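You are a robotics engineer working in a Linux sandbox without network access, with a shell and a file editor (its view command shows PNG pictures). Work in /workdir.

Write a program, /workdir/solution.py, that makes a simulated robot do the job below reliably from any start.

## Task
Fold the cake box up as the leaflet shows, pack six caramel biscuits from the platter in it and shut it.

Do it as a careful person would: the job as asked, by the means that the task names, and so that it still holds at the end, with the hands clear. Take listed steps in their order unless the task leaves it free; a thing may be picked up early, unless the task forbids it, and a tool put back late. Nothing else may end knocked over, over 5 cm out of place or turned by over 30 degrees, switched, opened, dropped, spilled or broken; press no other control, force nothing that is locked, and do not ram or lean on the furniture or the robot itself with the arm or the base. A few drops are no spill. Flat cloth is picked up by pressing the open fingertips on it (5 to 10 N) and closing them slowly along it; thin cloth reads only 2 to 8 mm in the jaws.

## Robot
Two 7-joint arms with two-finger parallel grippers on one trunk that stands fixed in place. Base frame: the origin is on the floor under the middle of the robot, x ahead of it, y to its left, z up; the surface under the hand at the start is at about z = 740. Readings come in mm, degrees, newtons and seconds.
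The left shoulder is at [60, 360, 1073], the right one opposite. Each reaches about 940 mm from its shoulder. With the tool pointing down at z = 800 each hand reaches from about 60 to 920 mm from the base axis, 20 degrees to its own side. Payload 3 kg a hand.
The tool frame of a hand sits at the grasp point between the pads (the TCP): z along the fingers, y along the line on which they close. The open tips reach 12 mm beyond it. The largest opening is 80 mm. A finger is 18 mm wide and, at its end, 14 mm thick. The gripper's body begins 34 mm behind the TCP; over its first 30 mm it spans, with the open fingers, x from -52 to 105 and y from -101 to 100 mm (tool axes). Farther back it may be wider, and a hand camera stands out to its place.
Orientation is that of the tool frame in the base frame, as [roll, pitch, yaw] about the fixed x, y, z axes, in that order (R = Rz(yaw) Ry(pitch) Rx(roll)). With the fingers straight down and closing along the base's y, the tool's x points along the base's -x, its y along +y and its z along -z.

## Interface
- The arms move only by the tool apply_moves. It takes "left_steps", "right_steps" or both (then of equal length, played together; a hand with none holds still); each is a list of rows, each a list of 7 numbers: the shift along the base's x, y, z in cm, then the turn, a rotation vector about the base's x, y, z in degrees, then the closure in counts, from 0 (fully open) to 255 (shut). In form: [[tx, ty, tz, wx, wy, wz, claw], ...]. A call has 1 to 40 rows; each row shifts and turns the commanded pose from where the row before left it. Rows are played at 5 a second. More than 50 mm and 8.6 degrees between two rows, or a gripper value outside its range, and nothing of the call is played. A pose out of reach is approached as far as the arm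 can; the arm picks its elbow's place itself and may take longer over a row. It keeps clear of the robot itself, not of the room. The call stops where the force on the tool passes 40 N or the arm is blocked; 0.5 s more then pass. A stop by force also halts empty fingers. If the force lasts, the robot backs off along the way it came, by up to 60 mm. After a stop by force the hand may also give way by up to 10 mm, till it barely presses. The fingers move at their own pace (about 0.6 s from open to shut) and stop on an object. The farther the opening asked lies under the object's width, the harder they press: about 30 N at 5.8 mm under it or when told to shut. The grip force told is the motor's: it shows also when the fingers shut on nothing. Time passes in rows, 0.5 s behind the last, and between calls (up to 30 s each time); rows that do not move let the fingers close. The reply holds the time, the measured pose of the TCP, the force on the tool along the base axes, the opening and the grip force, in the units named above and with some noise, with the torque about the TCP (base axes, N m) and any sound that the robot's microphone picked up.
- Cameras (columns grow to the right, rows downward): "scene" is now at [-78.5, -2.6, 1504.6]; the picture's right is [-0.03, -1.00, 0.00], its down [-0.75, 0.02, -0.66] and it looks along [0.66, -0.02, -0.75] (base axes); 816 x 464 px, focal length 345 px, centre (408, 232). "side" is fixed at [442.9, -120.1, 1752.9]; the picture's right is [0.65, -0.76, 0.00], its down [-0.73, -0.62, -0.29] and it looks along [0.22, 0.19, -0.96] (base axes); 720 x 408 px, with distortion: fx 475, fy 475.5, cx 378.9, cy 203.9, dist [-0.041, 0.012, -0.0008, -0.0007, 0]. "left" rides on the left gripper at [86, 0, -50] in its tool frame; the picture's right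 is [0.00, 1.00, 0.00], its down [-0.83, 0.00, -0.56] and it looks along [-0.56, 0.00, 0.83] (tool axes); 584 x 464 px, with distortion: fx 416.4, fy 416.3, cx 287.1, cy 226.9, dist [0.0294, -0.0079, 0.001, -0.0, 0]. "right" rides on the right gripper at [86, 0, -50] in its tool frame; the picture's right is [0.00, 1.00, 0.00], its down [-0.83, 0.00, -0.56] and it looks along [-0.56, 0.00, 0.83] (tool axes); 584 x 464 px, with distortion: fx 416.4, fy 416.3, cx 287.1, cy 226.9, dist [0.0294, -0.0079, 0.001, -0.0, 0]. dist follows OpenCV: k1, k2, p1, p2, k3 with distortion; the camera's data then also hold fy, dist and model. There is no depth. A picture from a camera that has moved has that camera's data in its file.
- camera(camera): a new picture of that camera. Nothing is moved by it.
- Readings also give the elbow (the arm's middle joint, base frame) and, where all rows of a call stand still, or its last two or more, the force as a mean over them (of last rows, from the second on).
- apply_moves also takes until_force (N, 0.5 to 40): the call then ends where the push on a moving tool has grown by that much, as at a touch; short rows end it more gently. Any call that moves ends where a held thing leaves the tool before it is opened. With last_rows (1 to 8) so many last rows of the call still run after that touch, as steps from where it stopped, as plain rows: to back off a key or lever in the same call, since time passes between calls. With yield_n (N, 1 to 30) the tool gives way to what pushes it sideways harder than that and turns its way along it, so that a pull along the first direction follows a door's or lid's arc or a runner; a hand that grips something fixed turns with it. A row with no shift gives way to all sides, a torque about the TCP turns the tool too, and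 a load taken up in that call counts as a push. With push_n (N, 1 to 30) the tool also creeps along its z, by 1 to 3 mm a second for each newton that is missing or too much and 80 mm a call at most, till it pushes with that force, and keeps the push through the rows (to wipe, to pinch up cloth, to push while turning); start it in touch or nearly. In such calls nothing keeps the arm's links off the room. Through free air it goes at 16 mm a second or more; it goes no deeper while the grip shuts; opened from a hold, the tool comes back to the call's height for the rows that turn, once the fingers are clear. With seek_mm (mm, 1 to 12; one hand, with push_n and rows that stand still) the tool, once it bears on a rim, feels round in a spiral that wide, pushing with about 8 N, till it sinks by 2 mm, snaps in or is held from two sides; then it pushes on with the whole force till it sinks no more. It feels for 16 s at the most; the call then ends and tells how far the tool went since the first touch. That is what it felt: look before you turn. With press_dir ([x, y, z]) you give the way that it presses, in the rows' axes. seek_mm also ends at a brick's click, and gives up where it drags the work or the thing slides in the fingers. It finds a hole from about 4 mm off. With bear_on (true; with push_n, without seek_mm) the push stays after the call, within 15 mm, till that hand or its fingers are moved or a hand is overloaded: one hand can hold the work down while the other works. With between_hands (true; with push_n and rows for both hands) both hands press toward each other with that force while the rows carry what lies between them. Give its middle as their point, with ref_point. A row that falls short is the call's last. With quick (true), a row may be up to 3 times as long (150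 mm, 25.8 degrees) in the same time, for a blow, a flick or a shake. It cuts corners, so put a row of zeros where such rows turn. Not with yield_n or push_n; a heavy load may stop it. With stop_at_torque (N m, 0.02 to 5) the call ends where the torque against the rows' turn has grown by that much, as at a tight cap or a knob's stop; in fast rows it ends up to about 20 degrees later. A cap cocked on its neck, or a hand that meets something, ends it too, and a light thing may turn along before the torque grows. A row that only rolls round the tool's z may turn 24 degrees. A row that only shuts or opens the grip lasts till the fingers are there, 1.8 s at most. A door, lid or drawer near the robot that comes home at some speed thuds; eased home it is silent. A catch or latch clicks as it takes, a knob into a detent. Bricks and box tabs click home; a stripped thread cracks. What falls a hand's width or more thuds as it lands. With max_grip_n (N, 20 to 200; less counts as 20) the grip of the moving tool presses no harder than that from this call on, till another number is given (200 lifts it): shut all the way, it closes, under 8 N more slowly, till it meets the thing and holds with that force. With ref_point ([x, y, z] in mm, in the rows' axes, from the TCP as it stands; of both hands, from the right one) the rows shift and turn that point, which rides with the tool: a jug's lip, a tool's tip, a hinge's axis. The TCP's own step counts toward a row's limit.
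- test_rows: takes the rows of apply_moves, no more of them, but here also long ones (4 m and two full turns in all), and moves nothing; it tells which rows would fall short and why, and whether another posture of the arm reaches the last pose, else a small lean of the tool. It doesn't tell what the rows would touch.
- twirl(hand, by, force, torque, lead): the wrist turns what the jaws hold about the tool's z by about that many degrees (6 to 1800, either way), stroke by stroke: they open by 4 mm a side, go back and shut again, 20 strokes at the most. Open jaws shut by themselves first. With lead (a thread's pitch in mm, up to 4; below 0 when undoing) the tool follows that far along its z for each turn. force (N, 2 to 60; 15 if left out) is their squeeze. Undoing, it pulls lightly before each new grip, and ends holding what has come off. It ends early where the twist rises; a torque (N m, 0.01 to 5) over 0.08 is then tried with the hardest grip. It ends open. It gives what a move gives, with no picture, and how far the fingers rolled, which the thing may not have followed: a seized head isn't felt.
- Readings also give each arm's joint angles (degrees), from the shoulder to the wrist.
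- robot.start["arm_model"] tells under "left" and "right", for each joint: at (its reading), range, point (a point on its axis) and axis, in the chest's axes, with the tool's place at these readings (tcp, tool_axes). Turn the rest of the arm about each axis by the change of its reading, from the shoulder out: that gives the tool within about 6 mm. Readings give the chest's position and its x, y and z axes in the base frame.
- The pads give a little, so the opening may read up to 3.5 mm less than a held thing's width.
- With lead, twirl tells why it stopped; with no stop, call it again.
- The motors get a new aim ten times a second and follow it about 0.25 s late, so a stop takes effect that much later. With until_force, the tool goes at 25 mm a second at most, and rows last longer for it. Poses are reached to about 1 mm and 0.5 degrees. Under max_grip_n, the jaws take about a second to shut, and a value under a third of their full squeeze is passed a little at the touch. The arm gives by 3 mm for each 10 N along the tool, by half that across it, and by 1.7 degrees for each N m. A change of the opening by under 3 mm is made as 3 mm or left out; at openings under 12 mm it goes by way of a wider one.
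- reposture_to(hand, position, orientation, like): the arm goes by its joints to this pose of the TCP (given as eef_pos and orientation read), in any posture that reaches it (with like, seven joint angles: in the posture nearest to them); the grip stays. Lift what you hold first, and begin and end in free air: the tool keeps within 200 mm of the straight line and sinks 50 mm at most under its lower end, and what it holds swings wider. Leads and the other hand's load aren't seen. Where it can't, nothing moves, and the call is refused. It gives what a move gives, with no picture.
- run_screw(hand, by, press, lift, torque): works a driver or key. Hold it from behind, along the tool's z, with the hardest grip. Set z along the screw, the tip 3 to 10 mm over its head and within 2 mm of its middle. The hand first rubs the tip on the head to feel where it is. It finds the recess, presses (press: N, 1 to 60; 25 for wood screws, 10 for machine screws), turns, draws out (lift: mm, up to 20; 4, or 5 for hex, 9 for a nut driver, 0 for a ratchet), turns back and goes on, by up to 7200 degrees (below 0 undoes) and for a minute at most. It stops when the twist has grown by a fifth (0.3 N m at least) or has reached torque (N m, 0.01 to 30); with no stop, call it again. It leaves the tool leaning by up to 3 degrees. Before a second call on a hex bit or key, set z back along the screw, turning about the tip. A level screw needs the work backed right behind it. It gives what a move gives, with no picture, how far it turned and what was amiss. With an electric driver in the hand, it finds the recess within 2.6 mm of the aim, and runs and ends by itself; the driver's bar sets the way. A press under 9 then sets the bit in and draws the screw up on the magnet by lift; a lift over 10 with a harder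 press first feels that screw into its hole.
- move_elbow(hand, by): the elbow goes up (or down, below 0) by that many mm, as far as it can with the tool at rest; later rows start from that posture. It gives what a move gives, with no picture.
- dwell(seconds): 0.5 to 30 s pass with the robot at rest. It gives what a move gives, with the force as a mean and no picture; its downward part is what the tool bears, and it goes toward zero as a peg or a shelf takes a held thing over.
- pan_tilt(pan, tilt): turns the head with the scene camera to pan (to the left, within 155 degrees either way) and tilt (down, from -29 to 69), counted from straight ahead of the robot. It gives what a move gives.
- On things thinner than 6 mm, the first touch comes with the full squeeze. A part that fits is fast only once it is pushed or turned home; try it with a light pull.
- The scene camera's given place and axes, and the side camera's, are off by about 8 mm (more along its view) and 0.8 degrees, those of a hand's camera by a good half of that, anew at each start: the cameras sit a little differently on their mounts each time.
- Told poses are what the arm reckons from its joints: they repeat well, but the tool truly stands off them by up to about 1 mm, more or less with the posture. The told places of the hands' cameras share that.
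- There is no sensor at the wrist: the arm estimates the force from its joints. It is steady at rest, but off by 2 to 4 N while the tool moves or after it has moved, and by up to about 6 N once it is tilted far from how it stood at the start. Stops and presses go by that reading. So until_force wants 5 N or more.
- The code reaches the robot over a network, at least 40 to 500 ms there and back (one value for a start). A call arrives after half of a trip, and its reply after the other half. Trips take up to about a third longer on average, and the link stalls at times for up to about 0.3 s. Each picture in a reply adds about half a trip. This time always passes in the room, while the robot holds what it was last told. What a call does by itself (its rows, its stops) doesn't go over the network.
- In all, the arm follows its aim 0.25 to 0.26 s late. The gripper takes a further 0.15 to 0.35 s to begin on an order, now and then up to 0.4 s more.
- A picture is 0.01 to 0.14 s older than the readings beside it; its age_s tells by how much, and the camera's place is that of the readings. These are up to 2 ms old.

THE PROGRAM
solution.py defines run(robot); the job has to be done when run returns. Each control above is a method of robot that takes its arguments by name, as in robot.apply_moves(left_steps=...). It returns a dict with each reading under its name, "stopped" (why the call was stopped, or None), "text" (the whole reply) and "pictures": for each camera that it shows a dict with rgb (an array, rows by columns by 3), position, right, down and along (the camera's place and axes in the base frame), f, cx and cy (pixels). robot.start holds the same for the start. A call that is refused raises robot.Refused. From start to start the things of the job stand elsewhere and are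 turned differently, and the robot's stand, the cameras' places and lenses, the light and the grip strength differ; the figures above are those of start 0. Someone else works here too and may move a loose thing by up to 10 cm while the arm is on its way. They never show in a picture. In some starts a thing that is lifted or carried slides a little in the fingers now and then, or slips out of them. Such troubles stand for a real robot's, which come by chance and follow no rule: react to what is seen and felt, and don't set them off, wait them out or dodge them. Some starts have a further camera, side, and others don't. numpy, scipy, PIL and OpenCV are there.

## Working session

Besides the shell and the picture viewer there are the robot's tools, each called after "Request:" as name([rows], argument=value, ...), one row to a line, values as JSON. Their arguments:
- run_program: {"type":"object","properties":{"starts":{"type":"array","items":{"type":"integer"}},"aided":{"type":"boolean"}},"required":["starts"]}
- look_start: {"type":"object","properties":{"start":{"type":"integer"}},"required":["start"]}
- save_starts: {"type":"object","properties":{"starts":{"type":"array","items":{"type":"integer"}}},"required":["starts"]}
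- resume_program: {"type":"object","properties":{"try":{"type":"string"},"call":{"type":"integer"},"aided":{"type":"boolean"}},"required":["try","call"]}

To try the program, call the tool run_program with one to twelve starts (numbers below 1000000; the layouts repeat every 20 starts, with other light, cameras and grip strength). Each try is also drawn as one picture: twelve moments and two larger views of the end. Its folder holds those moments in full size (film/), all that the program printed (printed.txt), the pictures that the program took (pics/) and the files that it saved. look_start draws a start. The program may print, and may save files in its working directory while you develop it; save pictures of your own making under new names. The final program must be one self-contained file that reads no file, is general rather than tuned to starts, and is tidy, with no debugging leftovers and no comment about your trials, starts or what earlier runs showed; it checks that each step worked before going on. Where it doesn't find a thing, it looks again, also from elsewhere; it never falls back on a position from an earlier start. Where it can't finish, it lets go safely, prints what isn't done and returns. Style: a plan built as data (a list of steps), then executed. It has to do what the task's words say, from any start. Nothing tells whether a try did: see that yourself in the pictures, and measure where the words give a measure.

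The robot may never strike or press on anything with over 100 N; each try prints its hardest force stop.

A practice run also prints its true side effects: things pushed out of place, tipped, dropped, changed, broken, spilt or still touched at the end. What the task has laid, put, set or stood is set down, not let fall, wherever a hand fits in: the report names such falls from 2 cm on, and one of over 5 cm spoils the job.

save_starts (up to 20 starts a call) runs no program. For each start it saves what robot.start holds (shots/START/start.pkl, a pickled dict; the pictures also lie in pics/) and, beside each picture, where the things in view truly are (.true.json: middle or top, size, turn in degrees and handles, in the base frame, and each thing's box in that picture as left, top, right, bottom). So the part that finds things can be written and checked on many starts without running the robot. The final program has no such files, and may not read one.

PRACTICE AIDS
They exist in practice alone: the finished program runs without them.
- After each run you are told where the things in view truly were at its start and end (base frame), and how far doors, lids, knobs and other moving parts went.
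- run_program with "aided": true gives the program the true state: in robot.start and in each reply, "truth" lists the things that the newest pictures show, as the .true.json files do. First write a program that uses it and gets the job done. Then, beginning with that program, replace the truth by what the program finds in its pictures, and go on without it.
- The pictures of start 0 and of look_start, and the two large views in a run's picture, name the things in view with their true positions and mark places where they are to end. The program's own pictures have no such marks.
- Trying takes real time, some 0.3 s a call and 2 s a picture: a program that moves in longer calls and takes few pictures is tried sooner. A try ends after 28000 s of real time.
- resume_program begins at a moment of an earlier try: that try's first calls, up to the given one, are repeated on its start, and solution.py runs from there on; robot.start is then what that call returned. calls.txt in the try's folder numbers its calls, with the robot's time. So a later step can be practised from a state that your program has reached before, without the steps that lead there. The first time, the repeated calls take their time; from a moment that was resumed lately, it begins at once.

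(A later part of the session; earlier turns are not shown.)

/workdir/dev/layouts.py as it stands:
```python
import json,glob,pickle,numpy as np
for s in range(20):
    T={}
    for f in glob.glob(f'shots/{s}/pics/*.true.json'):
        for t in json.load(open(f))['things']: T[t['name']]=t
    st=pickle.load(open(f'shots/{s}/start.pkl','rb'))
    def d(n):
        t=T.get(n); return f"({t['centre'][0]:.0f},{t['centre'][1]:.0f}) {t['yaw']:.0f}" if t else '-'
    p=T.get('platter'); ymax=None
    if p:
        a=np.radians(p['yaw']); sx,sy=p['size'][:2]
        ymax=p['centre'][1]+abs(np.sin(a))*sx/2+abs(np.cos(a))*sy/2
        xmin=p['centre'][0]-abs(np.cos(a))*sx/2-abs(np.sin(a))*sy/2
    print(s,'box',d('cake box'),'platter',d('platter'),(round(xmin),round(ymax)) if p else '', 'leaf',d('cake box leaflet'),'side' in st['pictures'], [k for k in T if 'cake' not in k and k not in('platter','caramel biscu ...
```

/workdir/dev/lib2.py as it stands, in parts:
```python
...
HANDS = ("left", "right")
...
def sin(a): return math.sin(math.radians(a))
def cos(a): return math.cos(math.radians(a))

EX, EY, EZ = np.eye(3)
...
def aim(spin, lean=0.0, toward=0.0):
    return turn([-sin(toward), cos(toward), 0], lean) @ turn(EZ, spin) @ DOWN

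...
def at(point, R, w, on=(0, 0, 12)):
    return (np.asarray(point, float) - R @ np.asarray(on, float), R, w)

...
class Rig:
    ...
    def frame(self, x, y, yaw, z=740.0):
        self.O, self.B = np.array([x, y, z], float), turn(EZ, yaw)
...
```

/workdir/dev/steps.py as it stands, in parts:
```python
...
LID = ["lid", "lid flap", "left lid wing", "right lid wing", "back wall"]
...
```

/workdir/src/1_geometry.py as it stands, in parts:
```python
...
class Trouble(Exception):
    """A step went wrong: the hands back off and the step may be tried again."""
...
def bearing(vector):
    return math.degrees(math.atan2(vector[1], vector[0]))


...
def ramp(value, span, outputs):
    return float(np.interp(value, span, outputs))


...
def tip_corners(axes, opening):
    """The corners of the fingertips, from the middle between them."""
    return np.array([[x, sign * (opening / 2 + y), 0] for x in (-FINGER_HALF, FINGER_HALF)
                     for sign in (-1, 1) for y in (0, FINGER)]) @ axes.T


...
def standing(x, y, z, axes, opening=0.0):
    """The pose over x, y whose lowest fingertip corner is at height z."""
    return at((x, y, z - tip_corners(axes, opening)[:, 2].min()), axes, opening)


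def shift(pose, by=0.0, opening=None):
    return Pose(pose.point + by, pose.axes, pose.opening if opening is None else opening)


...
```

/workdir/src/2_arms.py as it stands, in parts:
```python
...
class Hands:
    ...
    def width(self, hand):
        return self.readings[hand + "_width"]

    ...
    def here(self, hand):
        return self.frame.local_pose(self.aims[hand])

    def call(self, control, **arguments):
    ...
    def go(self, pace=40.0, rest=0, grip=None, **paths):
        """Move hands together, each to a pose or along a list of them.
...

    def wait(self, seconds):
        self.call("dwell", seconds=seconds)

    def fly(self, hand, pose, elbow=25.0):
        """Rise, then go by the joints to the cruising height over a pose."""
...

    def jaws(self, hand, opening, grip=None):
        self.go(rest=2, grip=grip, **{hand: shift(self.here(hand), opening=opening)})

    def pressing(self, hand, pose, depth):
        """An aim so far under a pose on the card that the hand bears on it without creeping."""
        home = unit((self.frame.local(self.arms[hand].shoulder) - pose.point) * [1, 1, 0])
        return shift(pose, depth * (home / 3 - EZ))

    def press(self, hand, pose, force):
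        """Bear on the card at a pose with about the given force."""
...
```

```bash
cd /workdir; cut -c1-170 runs/021*/log.txt | head -36; echo; cut -c1-170 runs/027*/log.txt | head -20; echo; cut -c1-170 runs/036*/log.txt | tail -20
```

```text
    drag |  | box ([468.0, 221.0, 741.0], 8.0, 0)
[165] touch: L(-1,260,6) e(-0.3,-0.1,3.5)/0.4 F(-2,0,11) w0 R(-0,-121,7) e(0.5,-0.4,2.8)/0.4 F(2,-1,3) w0 
[167] drag: L(36,256,6) e(-0.1,-0.2,3.4)/0.3 F(-5,2,11) w0 R(-24,-121,6) e(-0.1,-0.4,-0.3)/0.6 F(2,-3,4) w0 
    drag |  | box ([463.0, 220.0, 742.0], 1.0, 0)
[174] hold: L(-1,158,5) e(0.2,0.4,3.8)/0.3 F(-4,-1,16) w80 
[186] ear top: R(104,-73,12) e(-0.4,-1.3,-0.8)/0.6 F(0,-1,0) w64 
    top | f.front ear 147; f.side 76 | box ([463.0, 220.0, 743.0], 1.0, 1)
    rest | f.front ear 87; f.side 75 | box ([463.0, 220.0, 743.0], 1.0, 1)
[206] ear top: R(-105,-73,12) e(-0.2,-1.5,-0.6)/0.5 F(1,-2,-1) w64 
    top | n.front ear 150; n.side 77 | box ([464.0, 220.0, 742.0], 1.0, 0)
    rest | n.front ear 89; n.side 76 | box ([464.0, 220.0, 743.0], 1.0, 1)
    front ears ?right front ear ?left front ear |  | box ([463.0, 220.0, 742.0], 1.0, 0)
[228] hold: R(-0,-150,5) e(1.0,1.2,5.8)/0.0 F(-3,-4,16) w61 
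[240] ear top: L(104,72,14) e(-0.6,1.1,1.2)/0.6 F(-1,1,0) w65 
    top | n.front ear 89; f.back ear 145; f.front ear 87; f.side 75 | box ([464.0, 220.0, 741.0], 1.0, 0)
    rest | n.front ear 89; f.back ear 86; f.front ear 87; f.side 74 | box ([464.0, 220.0, 741.0], 1.0, 0)
[261] ear top: L(-105,73,14) e(-0.1,1.4,1.3)/0.4 F(2,1,1) w65 
    top | n.back ear 147; n.front ear 89; n.side 76; f.front ear 87 | box ([464.0, 220.0, 741.0], 1.0, 0)
    rest | n.back ear 87; n.front ear 89; n.side 75; f.front ear 87 | box ([464.0, 220.0, 741.0], 1.0, 0)
    back ears ?left back ear | f.back ear 86 | box ([464.0, 220.0, 741.0], 1.0, 0)
[286] hold: L(36,91,11) e(1.3,0.0,7.7)/1.5 F(1,1,18) w79 
[295] under: R(-82,-191,-21) e(1.3,-0.4,-0.5)/0.7 F(-1,0,-1) w0 
[299] hook top: R(-82,-139,62) e(0.8,-1.5,-0.5)/0.7 F(-0,-2,-1) w0 
    top | front wall 65; inner wall 5; n.back ear 87; n.front ear 89; f.back ear 86; f.side 74; wall top 6 | box ([464.0, 220.0, 741.0], 1.0, 0)
    rest ?front wall | n.back ear 87; n.front ear 89; f.back ear 86; f.side 74 | box ([464.0, 220.0, 741.0], 1.0, 0)
[313] wall up CLEAR 11 w5/body@9: R(-37,-170,67) e(0.6,-44.7,-13.0)/0.2 F(1,-1,-1) w35 ['right hand out of reach, approached as far as the arm can: row 7 (row 7: the arm 
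    up | front wall 57; inner wall 4; n.back ear 87; n.front ear 89; f.back ear 86; f.side 74; wall top 4 | box ([464.0, 220.0, 741.0], 1.0, 0)
[314] over CLEAR -37 w5/body@8: R(-38,-170,67) e(0.4,-91.3,13.8)/24.9 F(1,-1,-1) w35 ['right hand out of reach, approached as far as the arm can: row 1 (row 1: the arm wo
    over | front wall 57; inner wall 4; n.back ear 87; n.front ear 89; f.back ear 86; f.side 74; wall top 4 | box ([464.0, 220.0, 741.0], 1.0, 0)
[315] down CLEAR -17 w5/w7@0: R(-38,-170,67) e(0.4,-90.4,50.6)/24.9 F(1,-1,-1) w35 ['right hand out of reach, approached as far as the arm can: row 1 (row 1: the arm woul
    down | front wall 57; inner wall 4; n.back ear 87; n.front ear 89; f.back ear 86; f.side 74; wall top 4 | box ([464.0, 220.0, 741.0], 1.0, 0)
[317] pinch 28 CLEAR -17 w5/w6@0: R(-37,-167,66) e(0.9,-86.9,49.5)/24.2 F(0,-1,-1) w35 ['right hand out of reach, approached as far as the arm can: row 1 (row 1: the arm 
0.0
    pinch | front wall 57; inner wall 4; n.back ear 87; n.front ear 89; f.back ear 86; f.side 74; wall top 4 | box ([462.0, 221.0, 741.0], 1.0, 0)
[318] pinch 20 CLEAR -15 w5/w6@0: R(-38,-168,65) e(0.4,-85.7,48.8)/24.1 F(-0,-1,-1) w26 ['right hand out of reach, approached as far as the arm can: row 1 (row 1: the arm
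0.0

   swing right 4.2s miss 0 e 0.6 dq 2 z 162 102 120 [  29.   33.   51.  127. -101.   55.  -34.] [  31.   32.   49.  127. -100.   54.  -33.] None
[380] : R(-38,382,-16) e(-0.6,0.1,16.8)/0.3 F(-1,-1,-1) w0 s31 ["right hand out of reach, approached as far as the arm can: row 5 (row 5: the arm would meet the robot's b
[381] under: R(-37,360,-33) e(0.2,-0.0,0.0)/0.4 F(-1,1,-2) w0 s31 
[387] lid top CLEAR 3 fore/body@25: R(-37,128,254) e(2.9,58.2,-1.3)/1.0 F(-3,16,-5) w0 s20 ['right hand out of reach, approached as far as the arm can: row 25 (row 25: th
    top ?back wall | front wall 90; inner wall 99; lid 14; lid flap -12; f.back ear 89; f.front ear 90; f.side 91; wall top 80 | box ([637.0, 233.0, 743.0], 92.0, 1)
[392]  CLEAR 3 fore/body@1: R(-36,431,162) e(1.0,51.3,-44.8)/0.4 F(-1,-1,-2) w0 s19 ['right hand out of reach, approached as far as the arm can: row 21 (row 21: the arm w
    rest ?lid | back wall 18; front wall 90; inner wall 99; n.front ear 90; n.side 89; f.back ear 86; f.side 91; wall top 80 | box ([632.0, 231.0, 742.0], 90.0, 0)
[394] : R(-36,431,162) e(0.2,-0.1,-49.2)/0.1 F(-1,-1,-2) w0 s19 ['right hand out of reach, approached as far as the arm can: row 1 (row 1: the arm would meet the other ar
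[400] flatten: R(-30,204,11) e(0.4,-0.0,0.0)/0.1 F(-0,-1,0) w0 s24 
[402] hold: R(-31,205,5) e(1.0,-0.8,7.0)/0.3 F(-2,0,14) w0 s24 
    flat | front wall 90; inner wall 99; n.back ear 87; f.side 90; wall top 80 | box ([632.0, 232.0, 741.0], 90.0, 0)
    free ?back wall | front wall 90; inner wall 99; n.back ear 87; f.back ear 86; f.side 90; wall top 80 | box ([632.0, 232.0, 742.0], 90.0, 0)
[407] flatten: R(-30,205,12) e(0.0,0.6,0.7)/0.1 F(-1,1,-1) w0 s24 
[410] hold: R(-31,206,5) e(1.3,-0.6,6.8)/0.3 F(-2,1,13) w0 s24 
    free ?back wall | front wall 90; inner wall 99; n.back ear 87; n.side 89; f.back ear 86; f.side 90; wall top 80 | box ([632.0, 231.0, 742.0], 90.0, 0)

   swing left 3.9s miss 155 e 0.5 dq 210 z 212 146 146 [-138.   94.   85.  164.  -73.   80. -204.] [-128.  -76.   88.  156.   77.  117.    6.] None
[631] under: L(-42,324,-18) e(0.1,1.5,1.6)/0.7 F(-3,2,7) w0 s-72 
[636] up: L(-39,105,218) e(1.0,0.2,0.2)/0.3 F(1,3,-0) w0 s-76 
[639] carry: L(29,87,218) e(0.8,0.3,0.6)/0.4 F(1,1,2) w0 s-74 R(-82,-34,30) e(-0.4,0.1,0.2)/0.4 F(-1,-0,-2) w3 s18 
[641] 115: L(-39,36,198) e(0.7,0.8,0.9)/0.4 F(-1,2,2) w0 s-75 
    115 | back wall 90; front wall 90; inner wall 99; n.back ear 90; n.lid wing 95; n.side 90; lid 24; lid flap 53; f.lid wing 98; wall top 80 | box ([520.0, 155.0, 741.0
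[648] top: L(-39,18,93) e(0.7,0.8,0.5)/0.4 F(-1,1,4) w0 s-74 
    top | back wall 90; inner wall 99; n.back ear 90; n.lid wing 95; n.side 90; lid 63; lid flap 52; f.back ear 90; f.lid wing 98; wall top 80 | box ([519.0, 151.0, 741.0
   REFUSED right [555.   92.6 910. ] it found no way there; nothing moved
[655]  CLEAR 1 body/body@4: R(25,-78,158) e(-10.4,-14.7,43.9)/7.4 F(1,-0,-0) w58 s58 ['right hand out of reach, approached as far as the arm can: row 10 (row 10: the arm 
```

```bash
cd /workdir; cat > src/4_steps.py <<'EOF'
# --------------------------------------------------------------------------
# Moving the box
# --------------------------------------------------------------------------

def drag(job, goal):
    """Slide the blank over the table, under one hand at each end."""
    hands, start = job.hands, job.hands.frame
    pins = {"left": standing(0, 260, CARD, aim(0, 20 * EX)), "right": standing(0, -150, CARD, aim(0, 12 * EX))}
    job.approach(**{hand: shift(pin, 9 * EZ) for hand, pin in pins.items()})
    start = hands.frame
    hands.go(pace=4, **{hand: hands.pressing(hand, pin, 3.5) for hand, pin in pins.items()})
    hands.carry(HANDS, [start.toward(goal, share) for share in np.linspace(0, 1.08, 7)[1:]], pace=8)
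    hands.go(**{hand: shift(hands.here(hand), 100 * EZ) for hand in HANDS})


def pinch_side(job, hand, side, y, lean=15, height=16):
    """Take a side wall between the pads, which also stands it upright."""
    toward = 1 if hand == "left" else -1
    job.approach(**{hand: at((side * SIDE, y, height), aim(-90 * toward, lean * toward * EY), 44)})
    job.hands.jaws(hand, 0)
    if not 1.5 < job.hands.width(hand) < 6:
        raise Trouble("the side wall is not between the pads")


def let_go(hands, hand, opening=30):
    hands.jaws(hand, opening)
    hands.go(**{hand: shift(hands.here(hand), 90 * EZ)})


def carry(job, goal):
    """Move the tray by its far side wall, just clear of the table."""
    hands = job.hands
    pinch_side(job, "left", FAR, 30, lean=10)
    start = hands.frame
    hands.go(left=shift(hands.here("left"), 3 * EZ))
    hands.carry(["left"], [start.toward(goal, share) for share in np.linspace(0, 1, 13)[1:]])
    hands.go(left=shift(hands.here("left"), -4 * EZ))
    let_go(hands, "left")


# --------------------------------------------------------------------------
# Folding
# --------------------------------------------------------------------------

def pusher(out, lean, aside=np.zeros(3)):
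    """Tool axes for pushing a flap that points `out`: leant that way, jaws along the crease."""
    return aim(bearing(out), aside, lean * out)


def sweep(hinge, out, angle, axes, length, floor=None):
    """The pose of a shut hand that has pushed a flap up to an angle from beneath."""
    normal, along = EZ * cos(angle) - out * sin(angle), out * cos(angle) + EZ * sin(angle)
    root, finger, corners = vec(*hinge) - CARD / 2 * normal, axes[:, 2], tip_corners(axes, 0)
    if finger @ normal < 0:     # the flap's edge rides on the side of the fingers
        tip = root + length * along + 12 * finger - FINGER_HALF * axes[:, 0]
    else:                       # their tips bear on its face
        tip = root + (length - 12) * along - normal * (corners @ normal).max()
    if floor is not None:
        tip += finger * max(0, floor - tip[2] - corners[:, 2].min()) / finger[2]
    return at(tip, axes)


def lever_far_side(job):
    """Pin the far side to the table and tip the rest up about its crease."""
    hands = job.hands
    pin = standing(106, 60, CARD, aim(180, 20 * EX))

    def hook(angle):
        point = (SIDE - 213 * cos(angle), -65, 213 * sin(angle))
        return at(point, aim(180, -(45 + max(0, angle) / 3) * EX), spot=(FINGER_HALF, 0))

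    def yielding(angle):
        if angle > 35:
            return hands.pressing("left", pin, ramp(angle, [35, 50], [1.5, 6]))
        return shift(hands.pressing("left", pin, 1.5), 25 * math.tan(math.radians(35 - max(angle, 0))) * EZ)

    job.approach(left=shift(pin, 9 * EZ), right=shift(hook(-4), -35 * EX))
    hands.go(pace=5, left=hands.pressing("left", pin, 6), right=hook(-4))
    hands.go(rest=8, right=[hook(angle) for angle in range(-4, 61, 4)])
    angles = np.linspace(60, -4, 17)
    hands.go(left=[yielding(angle) for angle in angles], right=[hook(angle) for angle in angles])
    hands.go(left=shift(hands.here("left"), 60 * EZ), right=shift(hook(-4), -35 * EX))


def fold_side(job, side, first, top, dwell):
    """Hold the base down and sweep a side wall from `first` degrees up to `top`."""
    hands = job.hands
    holder, worker = HANDS if side == NEAR else HANDS[::-1]
    out, apart, over = side * EX, -side * EY, top > 90
    pin = standing(*(40 * apart - 40 * over * out)[:2], CARD, aim(bearing(out), 12 * apart))
    axes = pusher(out, 45 if side == NEAR else 40, -10 * over * apart)

    def arc(angle):
        return sweep(SIDE * out - 40 * apart + HINGE * EZ, out, angle, axes, 48.1, None if side == NEAR else 1.5)

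    job.approach(**{holder: shift(pin, 9 * EZ), worker: shift(arc(first), 25 * out)})
    hands.press(holder, pin, 18)
    hands.go(pace=8, **{worker: arc(first)})
    hands.go(rest=4, **{worker: [arc(angle) for angle in np.linspace(first, top, (top - first) // 6)]})
    hands.wait(dwell)
    clear = shift(arc(0.42 * top), 15 * out)
    hands.go(**{worker: [arc(angle) for angle in np.linspace(top, 0.42 * top, 8)] + [clear]})
    hands.go(**{worker: shift(clear, 60 * EZ), holder: shift(hands.here(holder), 90 * EZ)})


def fold_ears(job, end):
    """Hold the blank down at its other end and turn both ears of one end in."""
    hands = job.hands
    holder, worker = HANDS if end == FRONT else HANDS[::-1]
    pin = standing(0, 158, CARD, aim(0, 12 * EX), 80) if end == FRONT else standing(0, -150, CARD, aim(0, 12 * EX), 60)

    def turned(side, angle):
        along, normal = vec(-side * sin(angle), end * cos(angle), 0), vec(side * cos(angle), end * sin(angle), 0)
        axes = aim(-end * (90 + side * (90 - min(angle, 90))), ramp(angle, [60, 100], [10, 0]) * normal)
        finger = np.sign(axes[:, 1] @ (along if angle < 90 else -side * EX))
        edge = -np.sign(axes[:, 0] @ (normal if angle < 90 else end * EY))
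        point = vec(side * 91, end * 91, 13) + 34 * along + CARD / 2 * normal
        return at(point, axes, 64, (FINGER_HALF * edge, 32 * finger))

    job.approach(**{holder: shift(pin, 9 * EZ)})
    hands.press(holder, pin, 16)
    for side in (FAR, NEAR):
        beside = shift(turned(side, 0), 16 * side * EX)
        hands.fly(worker, beside)
        hands.go(**{worker: [beside] + [turned(side, angle) for angle in np.linspace(0, 150, 21)]})
        hands.wait(8)
        hands.go(**{worker: [turned(side, angle) for angle in np.linspace(150, 100, 7)] + [shift(turned(side, 100), 60 * EZ)]})


def hold_tray(job, y=55, lean=15):
    """Hold the tray down by its far side wall."""
    pinch_side(job, "left", FAR, y, lean)
    job.hands.go(left=shift(job.hands.here("left"), -2 * EZ))


def square_near_side(job):
    pinch_side(job, "left", NEAR, 50)
    job.hands.wait(3)
    let_go(job.hands, "left")


def lift_front_wall(job):
    """Hook under the corner of the front wall that overhangs the table's edge."""
    hands = job.hands

    def hook(angle):
        point = (-77, -WALL - 82 * cos(angle), 82 * sin(angle) - 8)
        return at(point, aim(180, -45 * EX), spot=(FINGER_HALF, -FINGER))

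    hold_tray(job)
    hands.reach("right", shift(hook(-4), -30 * EX))
    hands.go(pace=8, right=hook(-4))
    hands.go(rest=5, right=[hook(angle) for angle in np.linspace(-4, 70, 13)])
    clear = shift(hook(24), -30 * EX)
    hands.go(right=[hook(angle) for angle in np.linspace(70, 24, 7)] + [clear, shift(clear, 80 * EZ)])
    let_go(hands, "left")


def roll_front_wall(job):
    """Stand the front wall up, roll the inner wall over the ears and click its tabs home."""
    hands, x, opening = job.hands, -10, 36
    outer_face = (0, opening / 2 + FINGER)

    def rising(angle):
        axes = aim(0, -25 * EY)
        along, outside = vec(0, -cos(angle), sin(angle)), vec(0, -sin(angle), -cos(angle))
        edge = vec(x, -WALL, HINGE) + 104 * along + CARD / 2 * outside
        return at(edge + 12 * (axes[:, 2] if angle < 65 else -along), axes, opening, outer_face)

    def rolling(angle):
        axes = aim(0, -ramp(angle, [20, 90], [25, 0]) * EY)
        along, outside = vec(0, sin(angle), cos(angle)), vec(0, -cos(angle), sin(angle))
        point = vec(x, -WALL, 50.3) + 43 * along + outside * (CARD / 2 + max(0, FINGER * (axes[:, 1] @ outside)))
        return at(point, axes, opening, outer_face)

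    def astride(y, z, lean, width):
        return at((x, y, z), aim(0, lean * EY), width)

    hold_tray(job)
    hands.reach("right", shift(rising(job.folds["front wall"] - 5), -15 * EY))
    hands.go(rest=2, right=[rising(angle) for angle in np.linspace(job.folds["front wall"] - 5, 90, 10)])
    hands.go(rest=2, right=[rolling(angle) for angle in np.linspace(0, 90, 13)])
    hands.go(pace=5, rest=2, right=[astride(-83.5, 30, 0, opening), astride(-85, 15, 0, opening)])
    hands.clicks = 0
    for _ in range(4):
        hands.go(rest=3, right=astride(-86, 13, 10, 30))
        hands.go(rest=5, right=astride(-89, 12, 10, 0))
        for y, lean in ((-90, 5), (-90, 0), (-90, -5), (-90, -10), (-91, 0)):
            hands.go(rest=3, right=astride(y, 12, lean, 0))
        if hands.clicks >= 2:
            break
    hands.jaws("right", 30)
    hands.go(right=[shift(hands.here("right"), 50 * EZ), shift(hands.here("right"), vec(0, -60, 90))])
    let_go(hands, "left")
    if hands.clicks < 2:
        raise Trouble("the tabs did not click")


def raise_back_wall(job):
    """Swing the back wall up with the lid, then lay it back to get at the lid's flaps."""
    hands = job.hands
    axes, flat = pusher(EY, 42, -15 * EX), aim(0, -15 * EX)

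    def arc(angle):
        return sweep((-40, WALL, HINGE), EY, angle, axes, ramp(angle, [50, 90], [267, 150]))

    hold_tray(job, y=-40, lean=0)
    hands.reach("right", shift(arc(-3), 22 * EY))
    hands.go(pace=8, right=arc(-3))
    hands.go(rest=2, right=[arc(angle) for angle in np.linspace(-3, 92, 27)])
    clear = shift(arc(14), 35 * EY)
    hands.go(right=[arc(angle) for angle in np.linspace(92, 14, 17)] + [clear])
    hands.fly("right", standing(-30, 190, 200, flat))
    hands.go(right=[standing(-30, WALL + 110 * cos(angle), CARD + 110 * sin(angle), flat) for angle in (50, 40, 30, 20, 10, 3)])
    hands.press("right", standing(-30, 205, CARD, flat), 15)
    hands.wait(10)
    hands.go(pace=20, right=standing(-30, 200, 100, flat))
    let_go(hands, "left")


def fold_lid_flap(job, out, top, dwell):
    """Hold the lid down and sweep a wing or the tuck flap, where it overhangs the table."""
    hands = job.hands
    side = out[0]
    holder, worker = HANDS[::-1] if side == FAR else HANDS
    if side:
        hinge, axes, elbow = (side * LID_SIDE, 278, HINGE), pusher(out, 35), 50
        pin = standing(-22 * side, 198, CARD, aim(bearing(out), -3 * EY, -16 * out))
    else:
        hinge, axes, elbow = (-35, LID_END, HINGE), pusher(out, 40, -15 * EX), 25
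        pin = standing(35, 198, CARD, aim(90, 10 * EX))

    def arc(angle):
        return sweep(hinge, out, angle, axes, 40)

    beside = shift(arc(-8), 16 * out)
    job.approach({worker: elbow, holder: 40}, **{worker: shift(beside, 100 * EZ), holder: shift(pin, 9 * EZ)})
    hands.press(holder, pin, 24)
    hands.go(**{worker: beside})
    hands.go(pace=8, **{worker: arc(-8)})
    hands.go(rest=4, **{worker: [arc(angle) for angle in np.linspace(-8, top, 28)]})
    hands.wait(dwell)
    hands.go(**{worker: [arc(angle) for angle in np.linspace(top, 80, 12)] + [shift(arc(80), 10 * out + 60 * EZ)]})
    hands.go(**{holder: shift(hands.here(holder), 90 * EZ)})


# --------------------------------------------------------------------------
# Packing and shutting
# --------------------------------------------------------------------------

def pack(job, spot):
    """Take a biscuit by its rim, gently, and set it down on a spot of the base."""
    hands, axes = job.hands, aim(90)
    x, y, z = job.pick_biscuit(axes)
    hands.go(right=at((x, y, z + 6), axes, 62))
    hands.jaws("right", 40, grip=20)
    if not 41.5 < hands.width("right") < 47:
        raise Trouble("no biscuit is between the pads")
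    way = np.linspace((x, y), spot, 12)
    from_tray = (np.abs(way) - (SIDE, WALL)).max(1)
    path = [at((*point, ramp(distance, [45, 90], [66, 42])), axes, 40) for point, distance in zip(way, from_tray)]
    hands.go(pace=25, right=path)
    hands.go(pace=12, right=at((*spot, CARD + 6.5), axes, 40))
    if hands.width("right") < 41.5:
        raise Trouble("the biscuit slipped out")
    hands.jaws("right", 52)
    hands.go(pace=20, grip=200, right=at((*spot, 80), axes, 52))


def shut_lid(job, goal):
    """Swing the lid over, tuck its flap in behind the front wall and press it shut."""
    hands = job.hands

    def rising(angle):
        return sweep((-45, WALL, HINGE), EY, angle, pusher(EY, 38, 12 * EX), 228)

    def leaning(angle):
        axes = pusher(EY, 38, ramp(angle, [115, 150], [12, 0]) * EX)
        return sweep((-45, WALL, HEIGHT), EY, angle, axes, ramp(angle, [110, 156], [178, 84]))

    def tucking(gape, fold, behind=35.0, below=18.0):
        """One finger lies on the lid and the other on the tuck flap."""
        along, normal = vec(0, -cos(gape), sin(gape)), vec(0, sin(gape), cos(gape))
        crease = vec(45, WALL, HEIGHT) + LID * along
        on_lid = crease - behind * along + CARD / 2 * normal
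        on_flap = (crease + below * (along * cos(fold) - normal * sin(fold))
                   + CARD / 2 * (normal * cos(fold) + along * sin(fold)))
        span = on_lid - on_flap
        return at((on_lid + on_flap) / 2, aim(180, bearing((span[1], -span[2])) * EY), np.linalg.norm(span))

    def lowering(gape, lean):
        point = (45, -47, HEIGHT + CARD / 2 + 142 * sin(gape) + max(0, FINGER * sin(lean)))
        return at(point, aim(180, lean * EY), 44, (0, -22))

    pinch_side(job, "right", NEAR, -50, lean=12, height=30)
    hands.reach("left", shift(rising(-1.2), 42 * EY))
    hands.go(pace=8, left=rising(-1.2))
    hands.go(left=[rising(angle) for angle in np.linspace(-1.2, 90, 20)])
    hands.carry(HANDS, [hands.frame.toward(goal, share) for share in np.linspace(0, 1, 7)[1:]])
    hands.go(left=[leaning(angle) for angle in range(95, 116, 5)])
    hands.jaws("right", 24)
    hands.go(right=[shift(hands.here("right"), 50 * EZ), shift(hands.here("right"), vec(0, -190, 80))])
    hands.go(left=[leaning(angle) for angle in np.linspace(120, 156, 8)])
    job.peek("over")
    taking = tucking(24, 40, 24, 26)
    hands.fly("right", shift(taking, vec(0, -90, 60)))
    hands.go(right=[shift(taking, vec(0, -20, 25)), shift(taking, vec(0, 0, 6))])
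    hands.go(pace=5, right=tucking(20, 40, 24, 26))
    job.peek("take")
    backstop = at((20, WALL + CARD / 2, 44), pusher(EY, 40), 80, (FINGER_HALF, 0))
    hands.go(left=[shift(hands.here("left"), vec(0, 40, 30)), shift(backstop, vec(0, 25, 40)), shift(backstop, 12 * EY)])
    hands.go(pace=4, left=backstop)
    job.peek("stop")
    hands.go(rest=2, right=[tucking(20, fold, ramp(fold, [40, 100], [24, 35]), ramp(fold, [40, 70], [26, 18]))
                            for fold in np.linspace(40, 120, 9)])
    job.peek("fold")
    hands.go(rest=1, right=[tucking(gape, 120) for gape in np.linspace(20, 9.5, 7)])
    job.peek("in")
    hands.go(pace=5, right=[lowering(9.5, -8), lowering(9.5, 10)])
    job.peek("free")
    hands.go(rest=2, right=[lowering(gape, 10) for gape in np.linspace(9.5, -1.5, 8)])
    job.peek("shut")
    hands.wait(5)
    hands.go(pace=15, right=shift(hands.here("right"), 100 * EZ), left=shift(hands.here("left"), vec(0, 90, 90)))


EOF
python3 - <<'EOF'
import re
s=open('/workdir/src/2_arms.py').read()
s=s.replace('''    def jaws(self, hand, opening, grip=None):
        self.go(rest=2,''','''    def reach(self, hand, pose):
        self.fly(hand, pose)
        self.go(**{hand: pose})

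    def jaws(self, hand, opening, grip=None):
        self.go(rest=3,''')
s=s.replace('''    def wait(self, seconds):
        self.call("dwell", seconds=seconds)''','''    def wait(self, seconds):
        if seconds:
            self.call("dwell", seconds=seconds)''')
open('/workdir/src/2_arms.py','w').write(s+"\n")
EOF
python3 dev/layouts.py | cut -c1-110
```

```text
0 box (527,110) -3 platter -  leaf (947,155) -84 True [] [ 664.  214. 1047.] [ 471. -225. 1055.]
1 box (558,197) -5 platter -  leaf - True [] [ 494.  148. 1021.] [ 459. -270. 1034.]
2 box (645,196) -12 platter (625,-122) 98 (500, -34) leaf - True [] [ 620.  245. 1054.] [ 514. -260. 1041.]
3 box (619,153) 12 platter (541,-261) 20 (433, -127) leaf - True [] [ 576.  134. 1077.] [ 415. -329.  998.]
4 box (548,227) 15 platter (540,-124) -26 (424, 12) leaf - True ['red t-shirt'] [ 478.  225. 1073.] [ 623. -20
5 box (629,163) 26 platter (546,-241) 85 (425, -158) leaf - True [] [ 517.  100. 1053.] [ 448. -332. 1032.]
6 box (574,10) -28 platter -  leaf - True [] [483.  42. 988.] [ 502. -437. 1028.]
7 box (587,53) 21 platter -  leaf - True [] [483.  43. 995.] [ 467. -386. 1065.]
8 box (544,237) -3 platter (547,-113) -150 (426, 24) leaf (898,194) -93 True ['red t-shirt'] [ 644.  220. 1045
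9 box (569,201) 7 platter (592,-81) -92 (474, -4) leaf - True [] [ 606.  206. 1043.] [ 479. -210. 1005.]
10 box (550,149) -21 platter -  leaf - True [] [479.  76. 982.] [ 485. -343. 1057.]
11 box (553,200) 15 platter (556,-151) 152 (437, -15) leaf - True [] [ 592.  224. 1036.] [ 482. -254. 1067.]
12 box (528,134) 6 platter (540,-180) -79 (413, -86) leaf - True [] [ 531.  101. 1050.] [ 531. -250. 1001.]
13 box (567,158) -16 platter (543,-191) 177 (464, -72) leaf - True [] [ 529.  145. 1077.] [ 479. -386.  992.]
14 box (613,144) -11 platter -  leaf - True ['red t-shirt'] [ 650.  177. 1072.] [ 574. -391. 1074.]
15 box (552,170) 6 platter (581,-211) -110 (447, -103) leaf (938,119) -101 True [] [ 671.  172. 1079.] [ 490. 
16 box (558,196) 19 platter (631,-96) 87 (512, -17) leaf - True ['red t-shirt'] [ 579.  225. 1062.] [ 554. -29
17 box (650,203) 0 platter (575,-118) -91 (458, -43) leaf - True [] [ 585.  270. 1012.] [ 521. -255.  990.]
18 box (553,56) 8 platter -  leaf (872,38) -90 True [] [655.  18. 995.] [ 412. -388. 1001.]
19 box (625,242) 4 platter -  leaf (929,221) -85 True [] [ 664.  201. 1033.] [ 503. -252. 1029.]
```

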